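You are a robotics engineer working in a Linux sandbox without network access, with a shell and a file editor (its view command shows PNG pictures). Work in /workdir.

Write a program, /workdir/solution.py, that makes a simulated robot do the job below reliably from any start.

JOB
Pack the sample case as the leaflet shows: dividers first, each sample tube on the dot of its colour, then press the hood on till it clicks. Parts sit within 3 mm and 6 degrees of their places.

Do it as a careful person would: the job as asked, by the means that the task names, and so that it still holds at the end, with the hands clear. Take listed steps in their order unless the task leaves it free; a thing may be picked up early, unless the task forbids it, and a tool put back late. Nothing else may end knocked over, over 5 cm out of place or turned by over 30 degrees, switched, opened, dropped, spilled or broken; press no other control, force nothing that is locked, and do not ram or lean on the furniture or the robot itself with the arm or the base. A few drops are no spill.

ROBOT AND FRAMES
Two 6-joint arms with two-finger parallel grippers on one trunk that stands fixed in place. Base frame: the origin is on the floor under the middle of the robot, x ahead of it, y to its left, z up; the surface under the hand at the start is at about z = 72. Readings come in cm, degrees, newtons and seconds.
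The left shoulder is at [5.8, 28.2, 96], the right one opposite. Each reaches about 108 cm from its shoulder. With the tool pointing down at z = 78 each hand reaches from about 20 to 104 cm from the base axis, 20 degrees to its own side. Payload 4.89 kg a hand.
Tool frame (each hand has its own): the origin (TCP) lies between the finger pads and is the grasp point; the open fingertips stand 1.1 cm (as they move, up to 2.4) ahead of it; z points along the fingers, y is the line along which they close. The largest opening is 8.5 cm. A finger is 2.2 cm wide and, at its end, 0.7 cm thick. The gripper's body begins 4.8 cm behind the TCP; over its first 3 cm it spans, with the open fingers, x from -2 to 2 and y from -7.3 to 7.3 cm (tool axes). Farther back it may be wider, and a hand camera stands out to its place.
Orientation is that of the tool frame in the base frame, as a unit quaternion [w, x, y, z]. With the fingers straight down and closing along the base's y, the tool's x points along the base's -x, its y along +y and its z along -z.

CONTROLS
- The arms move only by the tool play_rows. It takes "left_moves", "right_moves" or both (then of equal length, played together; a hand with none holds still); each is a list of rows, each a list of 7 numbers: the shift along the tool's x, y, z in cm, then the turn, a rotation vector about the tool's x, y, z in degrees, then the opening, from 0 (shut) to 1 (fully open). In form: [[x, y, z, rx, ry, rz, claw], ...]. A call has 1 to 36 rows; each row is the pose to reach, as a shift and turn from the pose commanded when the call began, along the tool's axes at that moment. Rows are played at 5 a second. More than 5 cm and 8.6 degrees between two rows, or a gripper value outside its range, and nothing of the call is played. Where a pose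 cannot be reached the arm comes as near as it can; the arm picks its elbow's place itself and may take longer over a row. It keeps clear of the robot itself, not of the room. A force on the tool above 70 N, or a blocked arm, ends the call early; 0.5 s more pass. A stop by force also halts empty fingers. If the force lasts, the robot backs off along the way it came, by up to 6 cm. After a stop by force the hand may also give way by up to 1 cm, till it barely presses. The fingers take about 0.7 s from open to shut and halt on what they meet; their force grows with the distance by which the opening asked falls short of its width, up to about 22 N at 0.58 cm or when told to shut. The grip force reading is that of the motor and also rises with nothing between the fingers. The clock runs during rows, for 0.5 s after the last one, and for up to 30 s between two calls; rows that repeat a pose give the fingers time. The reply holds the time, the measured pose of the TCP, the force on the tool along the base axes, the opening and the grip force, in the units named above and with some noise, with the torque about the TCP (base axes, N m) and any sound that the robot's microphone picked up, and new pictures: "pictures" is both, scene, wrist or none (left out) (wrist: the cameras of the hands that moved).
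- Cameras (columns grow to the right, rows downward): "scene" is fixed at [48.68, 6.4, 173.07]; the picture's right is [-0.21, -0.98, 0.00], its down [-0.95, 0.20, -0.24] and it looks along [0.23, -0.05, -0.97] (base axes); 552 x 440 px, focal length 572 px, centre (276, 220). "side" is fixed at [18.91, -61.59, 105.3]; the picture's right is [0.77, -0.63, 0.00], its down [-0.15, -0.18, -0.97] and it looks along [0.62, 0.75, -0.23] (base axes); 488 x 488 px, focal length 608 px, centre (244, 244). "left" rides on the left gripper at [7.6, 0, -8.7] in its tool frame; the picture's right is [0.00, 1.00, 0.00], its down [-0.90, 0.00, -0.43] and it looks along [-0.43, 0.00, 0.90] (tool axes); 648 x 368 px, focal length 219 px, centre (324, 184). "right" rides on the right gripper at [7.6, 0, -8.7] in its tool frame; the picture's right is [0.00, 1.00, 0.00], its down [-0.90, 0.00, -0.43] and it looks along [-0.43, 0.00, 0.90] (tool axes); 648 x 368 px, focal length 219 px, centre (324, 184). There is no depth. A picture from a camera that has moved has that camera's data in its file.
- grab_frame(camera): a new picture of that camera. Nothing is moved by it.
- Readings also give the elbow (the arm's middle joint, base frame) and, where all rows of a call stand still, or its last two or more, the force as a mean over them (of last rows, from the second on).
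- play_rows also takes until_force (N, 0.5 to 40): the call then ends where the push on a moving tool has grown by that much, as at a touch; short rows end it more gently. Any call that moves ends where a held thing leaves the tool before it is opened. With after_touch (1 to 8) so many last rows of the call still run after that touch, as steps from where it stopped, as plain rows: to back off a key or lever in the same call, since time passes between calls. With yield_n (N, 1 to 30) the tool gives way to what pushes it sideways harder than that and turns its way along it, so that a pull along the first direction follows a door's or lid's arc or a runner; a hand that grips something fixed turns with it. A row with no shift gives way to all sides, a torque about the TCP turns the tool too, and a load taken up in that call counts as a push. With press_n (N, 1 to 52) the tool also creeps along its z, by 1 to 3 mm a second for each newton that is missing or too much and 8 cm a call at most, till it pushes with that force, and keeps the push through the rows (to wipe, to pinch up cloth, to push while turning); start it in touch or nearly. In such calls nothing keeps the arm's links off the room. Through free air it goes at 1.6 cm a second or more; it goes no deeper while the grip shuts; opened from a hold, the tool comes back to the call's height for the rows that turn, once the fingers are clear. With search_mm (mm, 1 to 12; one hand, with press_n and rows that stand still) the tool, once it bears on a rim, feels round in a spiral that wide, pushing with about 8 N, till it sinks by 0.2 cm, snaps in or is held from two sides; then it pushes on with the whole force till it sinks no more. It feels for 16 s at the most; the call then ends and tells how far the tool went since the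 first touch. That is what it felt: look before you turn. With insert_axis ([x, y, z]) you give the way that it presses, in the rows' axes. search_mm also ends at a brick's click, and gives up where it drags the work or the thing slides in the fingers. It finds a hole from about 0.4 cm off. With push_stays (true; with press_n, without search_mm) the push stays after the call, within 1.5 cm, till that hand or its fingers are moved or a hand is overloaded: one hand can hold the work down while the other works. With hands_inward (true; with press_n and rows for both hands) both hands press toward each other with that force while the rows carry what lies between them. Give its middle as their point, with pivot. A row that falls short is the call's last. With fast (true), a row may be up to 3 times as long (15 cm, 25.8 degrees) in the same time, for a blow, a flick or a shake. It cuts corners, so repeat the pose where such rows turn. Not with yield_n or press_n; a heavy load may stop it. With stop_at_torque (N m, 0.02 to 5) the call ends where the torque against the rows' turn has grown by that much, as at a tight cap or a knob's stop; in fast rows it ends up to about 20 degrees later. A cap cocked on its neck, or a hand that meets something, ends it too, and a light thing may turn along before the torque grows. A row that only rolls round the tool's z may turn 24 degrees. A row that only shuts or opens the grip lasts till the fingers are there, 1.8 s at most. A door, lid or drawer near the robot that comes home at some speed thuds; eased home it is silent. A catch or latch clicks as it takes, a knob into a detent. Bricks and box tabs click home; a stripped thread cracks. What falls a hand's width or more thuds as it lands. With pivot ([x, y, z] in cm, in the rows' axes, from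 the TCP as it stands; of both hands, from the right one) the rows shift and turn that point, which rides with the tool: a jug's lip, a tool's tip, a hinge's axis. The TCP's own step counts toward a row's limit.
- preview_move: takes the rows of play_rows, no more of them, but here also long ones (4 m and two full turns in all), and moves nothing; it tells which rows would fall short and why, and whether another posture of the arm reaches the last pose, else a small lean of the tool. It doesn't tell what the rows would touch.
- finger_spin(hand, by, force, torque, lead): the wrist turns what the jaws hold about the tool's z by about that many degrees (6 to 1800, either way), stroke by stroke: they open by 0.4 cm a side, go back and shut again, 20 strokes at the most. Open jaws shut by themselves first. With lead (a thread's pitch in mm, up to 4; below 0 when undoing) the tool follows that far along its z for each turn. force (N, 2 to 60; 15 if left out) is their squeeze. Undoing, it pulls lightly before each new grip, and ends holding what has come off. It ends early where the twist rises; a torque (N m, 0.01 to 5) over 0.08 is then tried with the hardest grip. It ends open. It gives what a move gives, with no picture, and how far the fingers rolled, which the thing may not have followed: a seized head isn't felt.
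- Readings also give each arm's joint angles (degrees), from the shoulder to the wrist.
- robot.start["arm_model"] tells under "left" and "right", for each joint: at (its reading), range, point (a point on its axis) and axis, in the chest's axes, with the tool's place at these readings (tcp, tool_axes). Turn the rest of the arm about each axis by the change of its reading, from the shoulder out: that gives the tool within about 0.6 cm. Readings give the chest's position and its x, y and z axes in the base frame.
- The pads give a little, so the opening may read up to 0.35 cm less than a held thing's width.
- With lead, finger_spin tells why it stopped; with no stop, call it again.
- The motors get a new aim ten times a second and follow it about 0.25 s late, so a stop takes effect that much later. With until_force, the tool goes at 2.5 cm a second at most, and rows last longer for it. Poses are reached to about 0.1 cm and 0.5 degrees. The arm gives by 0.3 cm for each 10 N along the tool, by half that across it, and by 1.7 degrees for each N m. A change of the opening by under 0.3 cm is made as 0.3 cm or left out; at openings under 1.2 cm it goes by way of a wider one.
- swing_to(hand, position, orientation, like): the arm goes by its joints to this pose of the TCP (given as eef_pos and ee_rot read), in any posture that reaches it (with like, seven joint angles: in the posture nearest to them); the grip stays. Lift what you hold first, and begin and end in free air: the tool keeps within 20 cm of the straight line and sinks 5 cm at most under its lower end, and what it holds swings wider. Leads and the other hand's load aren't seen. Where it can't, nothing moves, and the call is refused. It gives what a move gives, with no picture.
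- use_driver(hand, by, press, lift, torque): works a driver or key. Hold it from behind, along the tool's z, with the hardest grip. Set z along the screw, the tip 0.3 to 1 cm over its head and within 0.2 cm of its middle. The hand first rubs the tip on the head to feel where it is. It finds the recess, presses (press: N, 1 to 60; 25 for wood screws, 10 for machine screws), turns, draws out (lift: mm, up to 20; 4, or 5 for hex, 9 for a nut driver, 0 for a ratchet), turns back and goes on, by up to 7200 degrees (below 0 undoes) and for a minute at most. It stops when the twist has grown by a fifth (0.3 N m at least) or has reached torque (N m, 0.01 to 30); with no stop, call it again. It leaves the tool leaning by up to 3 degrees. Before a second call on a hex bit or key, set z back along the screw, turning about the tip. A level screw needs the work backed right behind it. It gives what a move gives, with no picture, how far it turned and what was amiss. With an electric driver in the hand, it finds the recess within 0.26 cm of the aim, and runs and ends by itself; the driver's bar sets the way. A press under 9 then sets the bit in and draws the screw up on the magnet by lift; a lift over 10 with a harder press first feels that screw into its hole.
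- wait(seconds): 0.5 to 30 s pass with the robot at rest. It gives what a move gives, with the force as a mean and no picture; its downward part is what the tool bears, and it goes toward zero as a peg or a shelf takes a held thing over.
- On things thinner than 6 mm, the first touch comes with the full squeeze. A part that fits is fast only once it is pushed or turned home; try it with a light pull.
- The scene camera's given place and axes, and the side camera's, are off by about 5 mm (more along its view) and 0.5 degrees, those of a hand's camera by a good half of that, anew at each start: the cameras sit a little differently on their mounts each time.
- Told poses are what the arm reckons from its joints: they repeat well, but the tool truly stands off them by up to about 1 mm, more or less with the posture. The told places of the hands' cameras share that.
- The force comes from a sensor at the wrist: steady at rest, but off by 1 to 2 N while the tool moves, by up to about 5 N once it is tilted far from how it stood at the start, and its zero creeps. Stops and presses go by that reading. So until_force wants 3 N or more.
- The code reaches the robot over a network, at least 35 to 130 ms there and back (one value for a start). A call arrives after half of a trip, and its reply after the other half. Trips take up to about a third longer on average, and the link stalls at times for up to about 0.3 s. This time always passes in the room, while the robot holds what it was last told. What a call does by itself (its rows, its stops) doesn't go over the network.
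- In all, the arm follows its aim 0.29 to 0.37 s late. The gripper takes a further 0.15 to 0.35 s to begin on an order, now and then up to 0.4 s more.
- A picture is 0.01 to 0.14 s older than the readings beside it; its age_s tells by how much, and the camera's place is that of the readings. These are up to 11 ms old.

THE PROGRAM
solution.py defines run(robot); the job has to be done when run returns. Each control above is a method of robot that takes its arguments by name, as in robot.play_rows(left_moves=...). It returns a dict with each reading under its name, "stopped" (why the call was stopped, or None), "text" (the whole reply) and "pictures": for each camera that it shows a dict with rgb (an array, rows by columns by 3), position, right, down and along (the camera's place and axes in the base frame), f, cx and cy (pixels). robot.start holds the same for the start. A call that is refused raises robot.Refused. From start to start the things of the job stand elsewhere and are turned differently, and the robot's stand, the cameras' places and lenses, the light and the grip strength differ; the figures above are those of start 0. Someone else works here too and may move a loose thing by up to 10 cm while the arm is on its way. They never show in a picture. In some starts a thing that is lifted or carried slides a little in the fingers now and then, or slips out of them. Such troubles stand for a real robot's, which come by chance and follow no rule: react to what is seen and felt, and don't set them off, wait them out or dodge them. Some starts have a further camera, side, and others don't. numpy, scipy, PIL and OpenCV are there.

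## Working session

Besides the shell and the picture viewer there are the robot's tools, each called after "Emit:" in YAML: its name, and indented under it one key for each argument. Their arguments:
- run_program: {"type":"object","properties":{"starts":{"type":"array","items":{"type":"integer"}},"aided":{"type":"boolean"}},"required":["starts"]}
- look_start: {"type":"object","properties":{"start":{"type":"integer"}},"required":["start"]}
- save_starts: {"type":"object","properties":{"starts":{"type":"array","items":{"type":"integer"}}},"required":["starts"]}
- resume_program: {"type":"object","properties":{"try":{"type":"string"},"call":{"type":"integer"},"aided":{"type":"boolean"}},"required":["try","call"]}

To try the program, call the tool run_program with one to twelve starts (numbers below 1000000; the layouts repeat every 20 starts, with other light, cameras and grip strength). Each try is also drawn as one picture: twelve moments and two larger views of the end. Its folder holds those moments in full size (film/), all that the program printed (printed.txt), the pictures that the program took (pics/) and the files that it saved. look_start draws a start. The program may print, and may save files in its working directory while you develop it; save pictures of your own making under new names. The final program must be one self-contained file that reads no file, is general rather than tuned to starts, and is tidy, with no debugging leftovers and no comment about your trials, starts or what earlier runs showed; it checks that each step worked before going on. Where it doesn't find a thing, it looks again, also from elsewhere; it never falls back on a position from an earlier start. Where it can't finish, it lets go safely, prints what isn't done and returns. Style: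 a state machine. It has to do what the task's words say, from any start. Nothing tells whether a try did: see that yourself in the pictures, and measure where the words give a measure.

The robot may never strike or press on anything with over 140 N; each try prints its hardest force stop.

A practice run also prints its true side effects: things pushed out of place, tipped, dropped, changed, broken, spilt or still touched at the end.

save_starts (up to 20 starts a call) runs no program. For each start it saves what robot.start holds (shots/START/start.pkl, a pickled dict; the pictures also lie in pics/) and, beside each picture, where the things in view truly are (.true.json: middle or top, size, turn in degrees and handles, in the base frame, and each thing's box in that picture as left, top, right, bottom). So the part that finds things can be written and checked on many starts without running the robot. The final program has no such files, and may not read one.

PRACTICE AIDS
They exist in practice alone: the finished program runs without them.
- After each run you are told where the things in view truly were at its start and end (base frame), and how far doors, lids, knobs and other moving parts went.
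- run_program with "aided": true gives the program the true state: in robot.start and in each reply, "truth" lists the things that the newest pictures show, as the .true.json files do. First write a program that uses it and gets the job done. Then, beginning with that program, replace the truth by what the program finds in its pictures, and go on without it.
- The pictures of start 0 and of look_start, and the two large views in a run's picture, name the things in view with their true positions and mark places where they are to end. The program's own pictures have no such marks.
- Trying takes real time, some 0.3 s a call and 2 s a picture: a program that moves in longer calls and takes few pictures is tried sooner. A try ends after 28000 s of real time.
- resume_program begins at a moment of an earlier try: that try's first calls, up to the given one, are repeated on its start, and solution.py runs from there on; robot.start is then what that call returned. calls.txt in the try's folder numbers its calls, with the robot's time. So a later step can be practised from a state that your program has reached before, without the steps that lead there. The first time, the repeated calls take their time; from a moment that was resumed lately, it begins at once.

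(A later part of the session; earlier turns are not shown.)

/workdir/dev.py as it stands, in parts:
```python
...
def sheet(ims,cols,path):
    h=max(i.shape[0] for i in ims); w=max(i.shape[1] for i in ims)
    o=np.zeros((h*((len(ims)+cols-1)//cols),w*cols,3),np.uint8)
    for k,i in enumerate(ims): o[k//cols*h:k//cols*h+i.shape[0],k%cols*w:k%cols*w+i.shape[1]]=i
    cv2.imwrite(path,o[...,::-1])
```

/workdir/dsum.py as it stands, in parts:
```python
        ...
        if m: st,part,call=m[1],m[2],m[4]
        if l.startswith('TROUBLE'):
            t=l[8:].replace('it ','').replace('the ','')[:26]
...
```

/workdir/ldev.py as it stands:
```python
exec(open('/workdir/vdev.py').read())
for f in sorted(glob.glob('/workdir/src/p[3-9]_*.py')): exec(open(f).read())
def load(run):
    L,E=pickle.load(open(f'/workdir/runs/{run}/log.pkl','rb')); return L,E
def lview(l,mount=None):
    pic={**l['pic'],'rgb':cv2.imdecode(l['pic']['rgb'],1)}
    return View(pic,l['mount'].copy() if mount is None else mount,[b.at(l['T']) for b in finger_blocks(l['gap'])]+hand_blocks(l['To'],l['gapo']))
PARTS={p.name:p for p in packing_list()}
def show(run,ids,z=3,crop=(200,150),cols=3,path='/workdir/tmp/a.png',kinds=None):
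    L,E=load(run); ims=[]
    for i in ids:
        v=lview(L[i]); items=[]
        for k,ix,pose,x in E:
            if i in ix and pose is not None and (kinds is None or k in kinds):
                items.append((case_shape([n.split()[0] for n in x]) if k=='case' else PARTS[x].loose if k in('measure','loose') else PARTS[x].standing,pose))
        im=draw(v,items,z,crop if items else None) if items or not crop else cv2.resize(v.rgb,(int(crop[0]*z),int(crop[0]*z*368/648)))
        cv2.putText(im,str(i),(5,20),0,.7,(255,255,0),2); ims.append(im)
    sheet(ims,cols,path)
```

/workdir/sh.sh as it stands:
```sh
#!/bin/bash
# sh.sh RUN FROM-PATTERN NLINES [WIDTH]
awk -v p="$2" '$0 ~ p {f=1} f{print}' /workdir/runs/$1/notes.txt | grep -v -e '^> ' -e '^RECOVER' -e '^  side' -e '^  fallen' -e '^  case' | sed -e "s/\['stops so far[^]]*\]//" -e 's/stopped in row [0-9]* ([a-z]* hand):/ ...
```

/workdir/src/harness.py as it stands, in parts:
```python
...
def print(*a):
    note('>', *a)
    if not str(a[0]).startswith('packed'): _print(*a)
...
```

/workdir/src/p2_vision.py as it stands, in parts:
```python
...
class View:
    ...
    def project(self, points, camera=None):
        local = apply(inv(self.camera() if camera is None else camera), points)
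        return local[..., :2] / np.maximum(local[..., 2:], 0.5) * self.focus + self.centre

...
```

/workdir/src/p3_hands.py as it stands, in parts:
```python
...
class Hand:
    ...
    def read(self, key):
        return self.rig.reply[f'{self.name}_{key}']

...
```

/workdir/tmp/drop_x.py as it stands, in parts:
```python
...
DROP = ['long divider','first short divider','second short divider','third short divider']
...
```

Emit:
run_program:
  starts: [120,121,122,123,124,125,126,127]
  aided: true

```text
start 120: the program ran to its end; ended at 506 s after 195 calls; force stops 0; side effects: none; picture: runs/023_start120/film.png
truly, at the start (base frame, cm): sample case middle [67.8, -2.0, 73.5], turned -89.0 degrees; long divider middle [66.8, -15.1, 73.7], turned 5.0 degrees; short divider middle [67.6, -24.1, 73.7], turned 5.0 degrees; short divider middle [67.3, -21.1, 73.7], turned 5.0 degrees; short divider middle [67.0, -18.1, 73.7], turned 5.0 degrees; sample tube middle [87.1, 34.1, 75.3], turned 137.0 degrees; sample tube middle [76.9, 18.2, 75.3], turned 85.0 degrees; sample tube middle [62.1, 22.6, 75.3], turned -71.0 degrees; sample tube middle [54.6, 7.6, 75.3], turned -7.0 degrees; sample tube middle [84.8, 15.3, 75.3], turned -40.0 degrees; sample tube middle [58.0, -1.6, 75.3], turned 128.0 degrees; sample tube middle [75.0, 11.7, 75.3], turned -79.0 degrees; sample tube middle [53.3, 13.8, 75.3], turned -34.0 degrees; case hood middle [84.6, -1.9, 76.1], turned -86.0 degrees; thumb nut middle [67.0, 30.7, 72.8], turned 0.0 degrees; divider rack middle [67.2, -19.6, 72.6], turned 5.0 degrees
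truly, at the end (base frame, cm): sample case middle [67.8, -2.0, 73.5], turned -90.0 degrees; long divider middle [67.8, -2.0, 73.7], turned -90.0 degrees; short divider middle [67.8, 2.2, 73.7], turned -180.0 degrees; short divider middle [67.8, -6.2, 73.7], turned 0.0 degrees; short divider middle [67.8, -2.0, 73.7], turned 0.0 degrees; sample tube middle [87.1, 34.1, 75.3], turned 137.0 degrees; sample tube middle [76.9, 18.2, 75.3], turned 85.0 degrees; sample tube middle [62.1, 22.6, 75.3], turned -71.0 degrees; sample tube middle [54.6, 7.6, 75.3], turned -7.0 degrees; sample tube middle [84.8, 15.3, 75.3], turned -40.0 degrees; sample tube middle [58.0, -1.6, 75.3], turned 128.0 degrees; sample tube middle [75.0, 11.7, 75.3], turned -79.0 degrees; sample tube middle [53.3, 13.8, 75.3], turned -34.0 degrees; case hood middle [84.6, -1.9, 76.1], turned -86.0 degrees; divider rack middle [67.2, -19.6, 72.6], turned 5.0 degrees; small spring middle [75.4, 30.3, 73.0], turned 0.0 degrees
carry long divider: forced drop
carry first short divider: forced drop
carry second short divider: forced drop
carry third short divider: forced drop
ALL DROPS RECOVERED
calls 195 pics 86 cpu 115 t 506

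start 121: the program ran to its end; ended at 517 s after 196 calls; force stops 0; side effects: none; picture: runs/023_start121/film.png
truly, at the start (base frame, cm): sample case middle [58.2, 1.4, 73.5], turned 15.0 degrees; long divider middle [63.4, -13.0, 73.7], turned 19.0 degrees; short divider middle [66.3, -21.5, 73.7], turned 19.0 degrees; short divider middle [65.3, -18.7, 73.7], turned 19.0 degrees; short divider middle [64.3, -15.8, 73.7], turned 19.0 degrees; sample tube middle [65.5, 18.9, 75.3], turned -79.0 degrees; sample tube middle [62.7, 25.5, 75.3], turned -119.0 degrees; sample tube middle [84.4, 20.7, 75.3], turned -1.0 degrees; sample tube middle [92.8, 29.9, 75.3], turned -97.0 degrees; sample tube middle [87.5, 35.8, 75.3], turned -24.0 degrees; sample tube middle [77.8, 19.9, 75.3], turned -159.0 degrees; sample tube middle [43.0, 19.9, 75.3], turned -52.0 degrees; sample tube middle [69.8, 28.6, 75.3], turned 1.0 degrees; case hood middle [83.1, 5.7, 76.1], turned -101.0 degrees; thumb nut middle [67.0, 35.7, 72.8], turned 0.0 degrees; divider rack middle [64.8, -17.2, 72.6], turned 19.0 degrees
truly, at the end (base frame, cm): sample case middle [58.2, 1.4, 73.5], turned 14.0 degrees; long divider middle [58.2, 1.4, 73.7], turned 14.0 degrees; short divider middle [54.1, 0.4, 73.7], turned 104.0 degrees; short divider middle [62.2, 2.4, 73.7], turned 104.0 degrees; short divider middle [58.2, 1.4, 73.7], turned 104.0 degrees; sample tube middle [65.5, 18.9, 75.3], turned -79.0 degrees; sample tube middle [62.7, 25.5, 75.3], turned -119.0 degrees; sample tube middle [84.4, 20.7, 75.3], turned -1.0 degrees; sample tube middle [92.8, 29.9, 75.3], turned -97.0 degrees; sample tube middle [87.5, 35.8, 75.3], turned -24.0 degrees; sample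 tube middle [77.8, 19.9, 75.3], turned -159.0 degrees; sample tube middle [43.0, 19.9, 75.3], turned -52.0 degrees; sample tube middle [69.8, 28.6, 75.3], turned 1.0 degrees; case hood middle [83.1, 5.7, 76.1], turned -101.0 degrees; loose plunger middle [79.6, 35.2, 73.5], turned -90.0 degrees; leaflet middle [102.4, 5.2, 85.3], turned -90.0 degrees
carry long divider: forced drop
carry first short divider: forced drop
carry second short divider: forced drop
carry third short divider: forced drop
ALL DROPS RECOVERED
calls 196 pics 87 cpu 115 t 517

start 122: the program ran to its end; ended at 498 s after 185 calls; force stops 0; side effects: none; picture: runs/023_start122/film.png
truly, at the start (base frame, cm): sample case middle [63.1, -0.6, 73.5], turned -94.0 degrees; long divider middle [55.7, -16.3, 73.7], turned 2.0 degrees; short divider middle [56.1, -25.2, 73.7], turned 2.0 degrees; short divider middle [56.0, -22.2, 73.7], turned 2.0 degrees; short divider middle [55.8, -19.2, 73.7], turned 2.0 degrees; sample tube middle [60.4, 14.7, 75.3], turned 135.0 degrees; sample tube middle [51.3, 6.3, 75.3], turned 79.0 degrees; sample tube middle [50.6, 30.6, 75.3], turned 34.0 degrees; sample tube middle [59.8, 21.6, 75.3], turned -103.0 degrees; sample tube middle [75.6, 8.3, 75.3], turned 86.0 degrees; sample tube middle [45.9, 20.1, 75.3], turned 180.0 degrees; sample tube middle [76.2, 16.0, 75.3], turned 23.0 degrees; sample tube middle [49.7, -2.8, 75.3], turned 101.0 degrees; case hood middle [77.4, -8.8, 76.1], turned -80.0 degrees; divider rack middle [55.9, -20.7, 72.6], turned 2.0 degrees; thumb nut middle [62.0, 30.7, 72.8], turned 0.0 degrees
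truly, at the end (base frame, cm): sample case middle [63.1, -0.6, 73.5], turned -95.0 degrees; long divider middle [63.1, -0.6, 73.7], turned 86.0 degrees; short divider middle [63.5, 3.6, 73.7], turned -4.0 degrees; short divider middle [62.8, -4.8, 73.7], turned -5.0 degrees; short divider middle [63.1, -0.6, 73.7], turned -4.0 degrees; sample tube middle [60.4, 14.7, 75.3], turned 135.0 degrees; sample tube middle [51.3, 6.3, 75.3], turned 79.0 degrees; sample tube middle [50.6, 30.6, 75.3], turned 34.0 degrees; sample tube middle [59.8, 21.6, 75.3], turned -103.0 degrees; sample tube middle [75.6, 8.3, 75.3], turned 86.0 degrees; sample tube middle [45.9, 20.1, 75.3], turned 180.0 degrees; sample tube middle [76.2, 16.0, 75.3], turned 23.0 degrees; sample tube middle [49.7, -2.8, 75.3], turned 101.0 degrees; case hood middle [77.4, -8.8, 76.1], turned -80.0 degrees; small spring middle [70.4, 30.3, 73.0], turned 0.0 degrees; loose plunger middle [74.6, 30.2, 73.5], turned -90.0 degrees
carry long divider: forced drop
carry first short divider: forced drop
carry second short divider: forced drop
carry third short divider: forced drop
ALL DROPS RECOVERED
calls 185 pics 83 cpu 134 t 498

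start 123: the program ran to its end; ended at 440 s after 181 calls; force stops 0; side effects: none; picture: runs/023_start123/film.png
truly, at the start (base frame, cm): sample case middle [68.3, -0.9, 73.5], turned -91.0 degrees; long divider middle [74.3, -13.7, 73.7], turned -7.0 degrees; short divider middle [73.3, -22.7, 73.7], turned -7.0 degrees; short divider middle [73.6, -19.7, 73.7], turned -7.0 degrees; short divider middle [74.0, -16.7, 73.7], turned -7.0 degrees; sample tube middle [77.3, 23.9, 75.3], turned 66.0 degrees; sample tube middle [79.7, 14.8, 75.3], turned -93.0 degrees; sample tube middle [49.0, 24.6, 75.3], turned -51.0 degrees; sample tube middle [56.6, 24.4, 75.3], turned 101.0 degrees; sample tube middle [87.3, 18.8, 75.3], turned -146.0 degrees; sample tube middle [86.9, 35.0, 75.3], turned -177.0 degrees; sample tube middle [56.8, 12.7, 75.3], turned 41.0 degrees; sample tube middle [57.6, 2.1, 75.3], turned -110.0 degrees; case hood middle [82.8, -0.4, 76.1], turned -89.0 degrees; thumb nut middle [67.0, 30.7, 72.8], turned 0.0 degrees; divider rack middle [73.8, -18.2, 72.6], turned -7.0 degrees
truly, at the end (base frame, cm): sample case middle [68.5, -0.8, 73.5], turned -91.0 degrees; long divider middle [68.5, -0.8, 73.7], turned 89.0 degrees; short divider middle [68.6, 3.4, 73.7], turned -1.0 degrees; short divider middle [68.4, -5.0, 73.7], turned -1.0 degrees; short divider middle [68.5, -0.8, 73.7], turned -2.0 degrees; sample tube middle [71.0, 22.9, 75.3], turned 67.0 degrees; sample tube middle [79.7, 14.8, 75.3], turned -93.0 degrees; sample tube middle [49.0, 24.6, 75.3], turned -51.0 degrees; sample tube middle [56.6, 24.4, 75.3], turned 101.0 degrees; sample tube middle [87.3, 18.8, 75.3], turned -146.0 degrees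; sample tube middle [86.9, 35.0, 75.3], turned -177.0 degrees; sample tube middle [56.8, 12.7, 75.3], turned 41.0 degrees; sample tube middle [57.6, 2.1, 75.3], turned -110.0 degrees; case hood middle [82.8, -0.4, 76.1], turned -89.0 degrees; divider rack middle [73.8, -18.2, 72.6], turned -7.0 degrees; small spring middle [75.4, 30.3, 73.0], turned 0.0 degrees
carry long divider: forced drop
carry first short divider: forced drop
carry second short divider: forced drop
carry third short divider: forced drop
carry third short divider: it slipped out of the fingers
ALL DROPS RECOVERED
calls 181 pics 83 cpu 68 t 440

start 124: the program ran to its end; ended at 903 s after 365 calls; force stops 0; side effects: none; picture: runs/023_start124/film.png
truly, at the start (base frame, cm): sample case middle [71.8, 11.8, 73.5], turned 91.0 degrees; long divider middle [71.6, -3.0, 73.7], turned 8.0 degrees; short divider middle [72.9, -11.9, 73.7], turned 8.0 degrees; short divider middle [72.5, -9.0, 73.7], turned 8.0 degrees; short divider middle [72.0, -6.0, 73.7], turned 8.0 degrees; sample tube middle [50.7, 27.1, 75.3], turned 85.0 degrees; sample tube middle [60.4, 33.3, 75.3], turned -53.0 degrees; sample tube middle [77.7, 27.9, 75.3], turned 150.0 degrees; sample tube middle [68.3, 34.0, 75.3], turned 155.0 degrees; sample tube middle [92.9, 38.8, 75.3], turned 14.0 degrees; sample tube middle [68.8, 28.2, 75.3], turned -180.0 degrees; sample tube middle [76.3, 34.4, 75.3], turned 156.0 degrees; sample tube middle [88.3, 22.8, 75.3], turned -143.0 degrees; case hood middle [86.5, 9.7, 76.1], turned -90.0 degrees; divider rack middle [72.3, -7.5, 72.6], turned 8.0 degrees; thumb nut middle [72.0, 40.7, 72.8], turned 0.0 degrees
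truly, at the end (base frame, cm): sample case middle [71.9, 13.3, 73.5], turned 91.0 degrees; long divider middle [71.9, 13.3, 73.7], turned -89.0 degrees; short divider middle [72.0, 9.1, 73.7], turned 1.0 degrees; short divider middle [71.8, 17.5, 73.7], turned 1.0 degrees; short divider middle [71.9, 13.3, 73.7], turned -179.0 degrees; sample tube middle [50.7, 27.1, 75.3], turned 85.0 degrees; sample tube middle [60.4, 33.3, 75.3], turned -53.0 degrees; sample tube middle [77.7, 27.9, 75.3], turned 150.0 degrees; sample tube middle [68.3, 34.0, 75.3], turned 155.0 degrees; sample tube middle [92.9, 38.8, 75.3], turned 14.0 degrees; sample tube middle [68.8, 28.2, 75.3], turned -180.0 degrees; sample tube middle [76.3, 34.4, 75.3], turned 156.0 degrees; sample tube middle [88.3, 22.8, 75.3], turned -143.0 degrees; case hood middle [86.5, 9.7, 76.1], turned -90.0 degrees; small spring middle [80.4, 40.3, 73.0], turned 0.0 degrees; loose plunger middle [84.6, 40.2, 73.5], turned -90.0 degrees
carry long divider: forced drop
insert long divider: it does not go in
insert long divider: something is in the way
carry long divider: its seat is out of reach
carry first short divider: forced drop
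carry second short divider: forced drop
carry third short divider: forced drop
ALL DROPS RECOVERED
calls 365 pics 119 cpu 192 t 903

start 125: the program ran to its end; ended at 782 s after 154 calls; force stops 0; side effects: none; picture: runs/023_start125/film.png
truly, at the start (base frame, cm): sample case middle [68.3, 13.2, 73.5], turned -97.0 degrees; long divider middle [70.3, -5.9, 73.7], turned 11.0 degrees; short divider middle [72.0, -14.8, 73.7], turned 11.0 degrees; short divider middle [71.4, -11.8, 73.7], turned 11.0 degrees; short divider middle [70.9, -8.9, 73.7], turned 11.0 degrees; sample tube middle [58.3, 13.5, 75.3], turned -71.0 degrees; sample tube middle [74.3, 33.7, 75.3], turned -36.0 degrees; sample tube middle [63.0, 29.2, 75.3], turned -143.0 degrees; sample tube middle [57.8, 1.0, 75.3], turned -2.0 degrees; sample tube middle [84.5, 26.7, 75.3], turned -41.0 degrees; sample tube middle [62.5, 35.8, 75.3], turned 176.0 degrees; sample tube middle [83.0, 33.5, 75.3], turned 121.0 degrees; sample tube middle [49.8, 23.2, 75.3], turned 38.0 degrees; case hood middle [81.5, 9.7, 76.1], turned -90.0 degrees; thumb nut middle [67.0, 40.7, 72.8], turned 0.0 degrees; divider rack middle [71.1, -10.4, 72.6], turned 11.0 degrees
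truly, at the end (base frame, cm): sample case middle [68.3, 13.2, 73.5], turned -97.0 degrees; long divider middle [68.3, 13.2, 73.7], turned 83.0 degrees; short divider middle [71.8, -9.7, 74.5], turned 7.0 degrees; short divider middle [71.5, -12.3, 73.8], turned 11.0 degrees; short divider middle [70.9, -9.2, 73.7], turned 11.0 degrees; sample tube middle [58.3, 13.5, 75.3], turned -71.0 degrees; sample tube middle [74.3, 33.7, 75.3], turned -36.0 degrees; sample tube middle [63.0, 29.2, 75.3], turned -143.0 degrees; sample tube middle [57.8, 1.0, 75.3], turned -2.0 degrees; sample tube middle [84.5, 26.7, 75.3], turned -41.0 degrees; sample tube middle [62.5, 35.8, 75.3], turned 176.0 degrees; sample tube middle [83.0, 33.5, 75.3], turned 121.0 degrees; sample tube middle [49.8, 23.2, 75.3], turned 38.0 degrees; case hood middle [81.5, 9.7, 76.1], turned -90.0 degrees; duster middle [65.2, -55.9, 73.7], its own corners [[69.1, -46.8, 72.1], [64.3, -54.4, 72.0], [69.0, -57.9, 74.8], [68.3, -53.0, 72.2]], 29% lying open; thumb nut middle [67.0, 40.7, 72.8], turned 0.0 degrees
carry long divider: forced drop
carry first short divider: forced drop
locate first short divider: it is not where it was
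locate first short divider: it is not where it was
locate first short divider: it is not where it was
locate first short divider: it is not where it was
locate first short divider: it is not where it was
Not done: first short divider, second short divider, third short divider, black tube, red tube, yellow tube, blue tube, purple tube, orange tube, green tube, white tube, hood
calls 154 pics 103 cpu 550 t 782

start 126: the program ran to its end; ended at 997 s after 278 calls; force stops 0; side effects: none; picture: runs/023_start126/film.png
truly, at the start (base frame, cm): sample case middle [78.1, -0.3, 73.5], turned -93.0 degrees; long divider middle [76.9, -14.1, 73.7], turned 0.0 degrees; short divider middle [76.9, -23.1, 73.7], turned 0.0 degrees; short divider middle [76.9, -20.1, 73.7], turned 0.0 degrees; short divider middle [76.9, -17.1, 73.7], turned 0.0 degrees; sample tube middle [64.8, -0.7, 75.3], turned 106.0 degrees; sample tube middle [63.1, 26.1, 75.3], turned -146.0 degrees; sample tube middle [96.3, 13.9, 75.3], turned -77.0 degrees; sample tube middle [86.9, 22.7, 75.3], turned -173.0 degrees; sample tube middle [75.6, 20.1, 75.3], turned 142.0 degrees; sample tube middle [96.4, 31.7, 75.3], turned 160.0 degrees; sample tube middle [86.3, 15.1, 75.3], turned 149.0 degrees; sample tube middle [60.3, 6.5, 75.3], turned 30.0 degrees; case hood middle [90.8, -1.3, 76.1], turned -88.0 degrees; thumb nut middle [77.0, 30.7, 72.8], turned 0.0 degrees; divider rack middle [76.9, -18.6, 72.6], turned 0.0 degrees
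truly, at the end (base frame, cm): sample case middle [78.1, -0.2, 73.5], turned -93.0 degrees; long divider middle [78.1, -0.2, 73.7], turned 87.0 degrees; short divider middle [78.1, -0.2, 73.7], turned -3.0 degrees; short divider middle [77.9, -4.4, 73.7], turned 177.0 degrees; short divider middle [78.3, 4.0, 73.7], turned -3.0 degrees; sample tube middle [64.9, -0.7, 75.3], turned 108.0 degrees; sample tube middle [63.1, 26.1, 75.3], turned -146.0 degrees; sample tube middle [96.3, 13.9, 75.3], turned -77.0 degrees; sample tube middle [86.9, 22.7, 75.3], turned -173.0 degrees; sample tube middle [75.6, 20.1, 75.3], turned 142.0 degrees; sample tube middle [96.4, 31.7, 75.3], turned 160.0 degrees; sample tube middle [86.3, 15.1, 75.3], turned 149.0 degrees; sample tube middle [63.9, 15.7, 75.3], turned 35.0 degrees; case hood middle [90.8, -1.3, 76.1], turned -88.0 degrees; divider rack middle [76.9, -20.0, 72.6], turned 1.0 degrees; magnifying glass middle [103.5, -32.8, 72.9], turned -70.0 degrees
carry long divider: forced drop
carry first short divider: forced drop
pick first short divider: it slipped out of the fingers
recover first short divider: it slipped out of the fingers
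carry second short divider: forced drop
locate second short divider: it is not where it was
locate second short divider: it is not where it was
carry third short divider: forced drop
pick third short divider: no hand can get at it
ALL DROPS RECOVERED
calls 278 pics 135 cpu 439 t 997

start 127: the program ran to its end; ended at 559 s after 187 calls; force stops 0; side effects: none; picture: runs/023_start127/film.png
truly, at the start (base frame, cm): sample case middle [72.5, 4.5, 73.5], turned -92.0 degrees; long divider middle [64.4, -11.6, 73.7], turned 25.0 degrees; short divider middle [68.2, -19.8, 73.7], turned 25.0 degrees; short divider middle [66.9, -17.1, 73.7], turned 25.0 degrees; short divider middle [65.7, -14.3, 73.7], turned 25.0 degrees; sample tube middle [51.9, 9.0, 75.3], turned 126.0 degrees; sample tube middle [88.9, 18.9, 75.3], turned 32.0 degrees; sample tube middle [79.7, 18.5, 75.3], turned 13.0 degrees; sample tube middle [62.5, 18.1, 75.3], turned -117.0 degrees; sample tube middle [81.0, 27.5, 75.3], turned -158.0 degrees; sample tube middle [72.3, 23.0, 75.3], turned -91.0 degrees; sample tube middle [92.1, 35.6, 75.3], turned -179.0 degrees; sample tube middle [63.2, 9.8, 75.3], turned -160.0 degrees; case hood middle [85.7, -5.6, 76.1], turned -94.0 degrees; thumb nut middle [72.0, 35.7, 72.8], turned 0.0 degrees; divider rack middle [66.3, -15.7, 72.6], turned 25.0 degrees
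truly, at the end (base frame, cm): sample case middle [72.6, 4.5, 73.5], turned -93.0 degrees; long divider middle [72.5, 4.5, 73.7], turned -93.0 degrees; short divider middle [72.8, 8.7, 73.7], turned -3.0 degrees; short divider middle [72.4, 0.3, 73.7], turned -3.0 degrees; short divider middle [72.6, 4.5, 73.7], turned -3.0 degrees; sample tube middle [51.9, 9.0, 75.3], turned 126.0 degrees; sample tube middle [88.9, 18.9, 75.3], turned 32.0 degrees; sample tube middle [79.7, 18.5, 75.3], turned 13.0 degrees; sample tube middle [62.5, 18.1, 75.3], turned -117.0 degrees; sample tube middle [81.0, 27.5, 75.3], turned -158.0 degrees; sample tube middle [72.3, 23.0, 75.3], turned -91.0 degrees; sample tube middle [92.1, 35.6, 75.3], turned -179.0 degrees; sample tube middle [63.2, 9.8, 75.3], turned -160.0 degrees; case hood middle [85.7, -5.6, 76.1], turned -94.0 degrees; small spring middle [80.4, 35.3, 73.0], turned 0.0 degrees; loose plunger middle [84.6, 35.2, 73.5], turned -90.0 degrees
carry long divider: forced drop
carry first short divider: forced drop
carry second short divider: forced drop
carry third short divider: forced drop
ALL DROPS RECOVERED
calls 187 pics 84 cpu 184 t 559
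```

```bash
cd /workdir; python dsum.py 023 | cut -c1-230
```

```text
123 third short #157 !slipped out of fingers (0.3/0) w0.3/s0/c0 OK
126 first short #88 !slipped out of fingers !slipped out of fingers (91.4/90) w0.3/s19/c21 OK
```

```bash
cd /workdir && python - <<'E'
s=open('dsum.py').read()
s=s.replace("        if l.startswith('TROUBLE'):","        if l.startswith('FORCED DROP'):\n            if cur: print(' '.join(cur),'...')\n            cur=[d[-3:],' '.join(l.split()[2:4]).replace(' divider','').replace(' tube','').replace(' u',''),'#'+call]\n        if l.startswith('TROUBLE'):")
open('dsum.py','w').write(s)
E
python dsum.py 023 | cut -c1-210
```

```text
120 long #27 (91.7/91) w2.5/s13/c22 OK
120 first short #77 (91.9/90) w8.0/s6/c41 OK
120 second short #128 (0.8/0) w0.3/s1/c0 OK
120 third short #164 (0.4/0) w0.3/s1/c1 OK
121 long #27 (0.2/0) w0.3/s0/c0 OK
121 first short #61 (89.2/90) w8.0/s2/c36 OK
121 second short #113 (0.4/0) w0.3/s0/c1 OK
121 third short #149 (89.7/90) w2.5/s1/c24 OK
122 long #27 (90.3/90) w2.5/s1/c23 OK
122 first short #78 (0.2/0) w0.3/s0/c2 OK
122 second short #116 (0.9/1) w0.3/s1/c0 OK
122 third short #152 (0.7/10) w0.3/s1/c0 OK
123 long #27 (0.9/0) w0.3/s1/c1 OK
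123 first short #64 (1.0/0) w0.3/s0/c7 OK
123 second short #100 (0.3/1) w0.3/s0/c0 OK
123 third short #139 (1.5/0) w0.3/s1/c0 !slipped out of fingers (0.3/0) w0.3/s0/c0 OK
124 long #26 (4.9/0) w0.3/s35/c33 !does not go in !something is in way !its seat is out of reach w0.3/s28/c28 OK
124 first short #213 (90.9/90) w2.5/s2/c25 OK
124 second short #264 (90.6/90 OFF 1.1) w2.5/s3/c32 OK
124 third short #317 (90.3/90 OFF 2.6) w2.5/s1/c25 OK
125 long #27 (0.7/10) w0.3/s1/c2 OK
125 first short #61 (107.4/0 OFF 28.4) !is not where was (89.9/1 OFF 18.4) !is not where was (90.0/1 OFF 21.1) !is not where was (89.7/1 OFF 18.4) !is not where was (116.3/0 OFF 26.3) !is not where was FAIL
126 long #27 (0.3/0) w0.3/s0/c1 OK
126 first short #65 (91.4/90) w8.0/s3/c28 !slipped out of fingers !slipped out of fingers (91.4/90) w0.3/s19/c21 OK
126 second short #141 (24.9/0 OFF 0.8) !is not where was (89.8/0 OFF 2.5) !is not where was (90.0/90) w2.5/s1/c22 OK
126 third short #224 (90.4/90 OFF 1.2) noplan !no hand can get at it (91.1/90) w2.5/s1/c25 OK
127 long #27 (99.9/104) w2.5/s13/c26 OK
127 first short #78 (0.7/0) w0.3/s0/c6 OK
127 second short #114 (0.6/0) w0.3/s0/c5 OK
127 third short #152 (0.7/0) w0.3/s1/c0 OK
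```

```bash
cd /workdir && ./sh.sh 023_start125 "FORCED DROP first" 9 150; ./sh.sh 023_start124 "FORCED DROP long" 16 150; ./sh.sh 023_start126 "FORCED DROP second" 16 150 | grep find; python - <<'E'
exec(open('ldev.py').read())
L,E=load('023_start125')
i0=[i for i,l in enumerate(L) if l['state']=='seek' and 'first' in l['part']][0]; print(i0,[(t['centre'],t['yaw'],t['tilt']) for t in L[i0]['truth'] if 'short' in t['name']])
ims=[]
def crop(run,i,p,z=2.6,w=150,h=120):
    L,E=load(run); v=lview(L[i]); c=v.project(np.array(p,float)); x0=int(np.clip(c[0]-w/2,0,648-w)); y0=int(np.clip(c[1]-h/2,0,368-h))
    return cv2.resize(v.rgb[y0:y0+h,x0:x0+w],None,fx=z,fy=z,interpolation=cv2.INTER_CUBIC)
ims=[crop('023_start125',i0+k,(71.8,-9.7,74.5)) for k in range(4)]
L,E=load('023_start124'); i1=[i for i,l in enumerate(L) if l['state']=='locate' and 'long' in l['part']]; print(i1)
t=[t for t in L[i1[2]]['truth'] if 'long' in t['name']][0]; print(t)
ims+=[crop('023_start124',i,t['centre'],1.95,200,160) for i in i1[2:6]]
sheet(ims,4,'tmp/a.png')
E
```

```text
FORCED DROP first short u 0.51 [ 73.4  -10.67  85.1 ]
SEEK first short left #70 t=184
  find first short [37, 38, 39] False .32+.17 1.00+.94 .58+-.00 .41+.00 .27+.11 .27+.11 .28+.13 
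  find first short [40, 41, 42] False .00+.00 1.00+.96 .74+.01 .64+.11 .38+.23 .41+.23 .25+.24 
  find first short [43, 44, 45, 46, 47, 48] .32+.28 .98+.78 .48+-.02 .24+-.01 .37+.63 .36+.63 .35+.57 err[27.71 28.36  0.89] tilt 107.4/0 LOOSE
LOCATE first short left #86 t=262
  plan ('left', 'cost 30.2 slant 35 width 2.5', False)
  find first short [49, 50, 51] False .17+-.07 .66+-.06 .33+.09 .36+.05 .29+.13 .31+.09 .30+.07 
TROUBLE it is not where it was
FORCED DROP long u 0.39 [71.66 -2.8  84.93]
SEEK long left #35 t=104
  find long [23, 24, 25] .17+.00 .86+.53 .78+.56 .43+.18 .42+.16 .40+.19 .44+.15 err[ 0.17 -0.3  -0.23] tilt 4.9/0
LOCATE long left #38 t=110
  plan ('left', 'cost 0.9 slant 5 width 0.3', True)
  find long [26, 27] .23+-.07 .85+.50 .43+.30 .55+.30 .52+.30 .43+.15 .43+.17 err[-0.01  0.3  -1.44] tilt 179.3/0 LOOSE
PICK long left #40 t=141
  plan ('right', 'cost 33.2 slant 35 width 0.3', False)
  refine long [28] .82+-.03 err[-0.01  0.3  -1.44] tilt 179.3/0
HAND_OVER long right #46 t=173
  hold [29, 30] 0.30+-0.02 0.63+0.01 slid [ 0.54  0.05 -0.51 -0.66  4.27 -0.15] err[-0.27  1.1  -0.52] tilt 88.7/95
  hold [31, 32] 0.41+0.05 0.61+0.02 slid [-0.14  0.05 -0.06 -2.14  2.32 -0.83] err[-0.33  1.03 -0.39] tilt 90.2/95
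CARRY long left #59 t=194
INSERT long left #61 t=201
  hold [34, 35] 0.50+0.19 0.55+0.25 slid [-0.84  0.    0.17  0.82  0.06  0.24] err[ 0.04 -0.11  1.16] tilt 0.9/178
   #68 l [71.79 12.16 78.44] F [-0.3, -0.5, 1.0] gap 0.29  force was asked; the commanded []
  find second short [76, 77, 78] .35+.05 .92+.90 .87+.00 .40+.04 .56+.00 .33+.06 .32+.14 err[-0.23 -0.17  0.78] tilt 24.9/0 LOOSE
  find second short [79, 80, 81] False .23+.04 1.00+.04 .26+.14 .18+.08 .21+.12 .21+.04 .25+.13 
  find second short [82, 83, 84] False .37+.09 .97+.85 .58+-.01 .03+-.01 .53+-.01 .27+.23 .29+.25 
  find second short [85, 86, 87] .39+.22 1.00+.56 .33+-.04 .00+.00 .17+-.00 .33+.24 .33+.23 err[-1.07  2.52 -1.53] tilt 89.8/0 LOOSE
  find second short [88, 89, 90] False .30+.19 .98+.78 .67+-.01 .15+-.00 .50+-.02 .19+.27 .18+.27 
37 [([71.8, -9.7, 74.5], 7.0, 1), ([71.5, -12.3, 73.8], 11.0, 7), ([70.9, -9.2, 73.7], 11.0, 0)]
[20, 21, 26, 27, 49, 50, 51]
{'name': 'long divider', 'centre': [71.6, -2.4, 74.4], 'size': [16.4, 0.3, 2.5], 'yaw': 3.0, 'tilt': 0, 'foot_top_z': [73.2, 75.7]}
```

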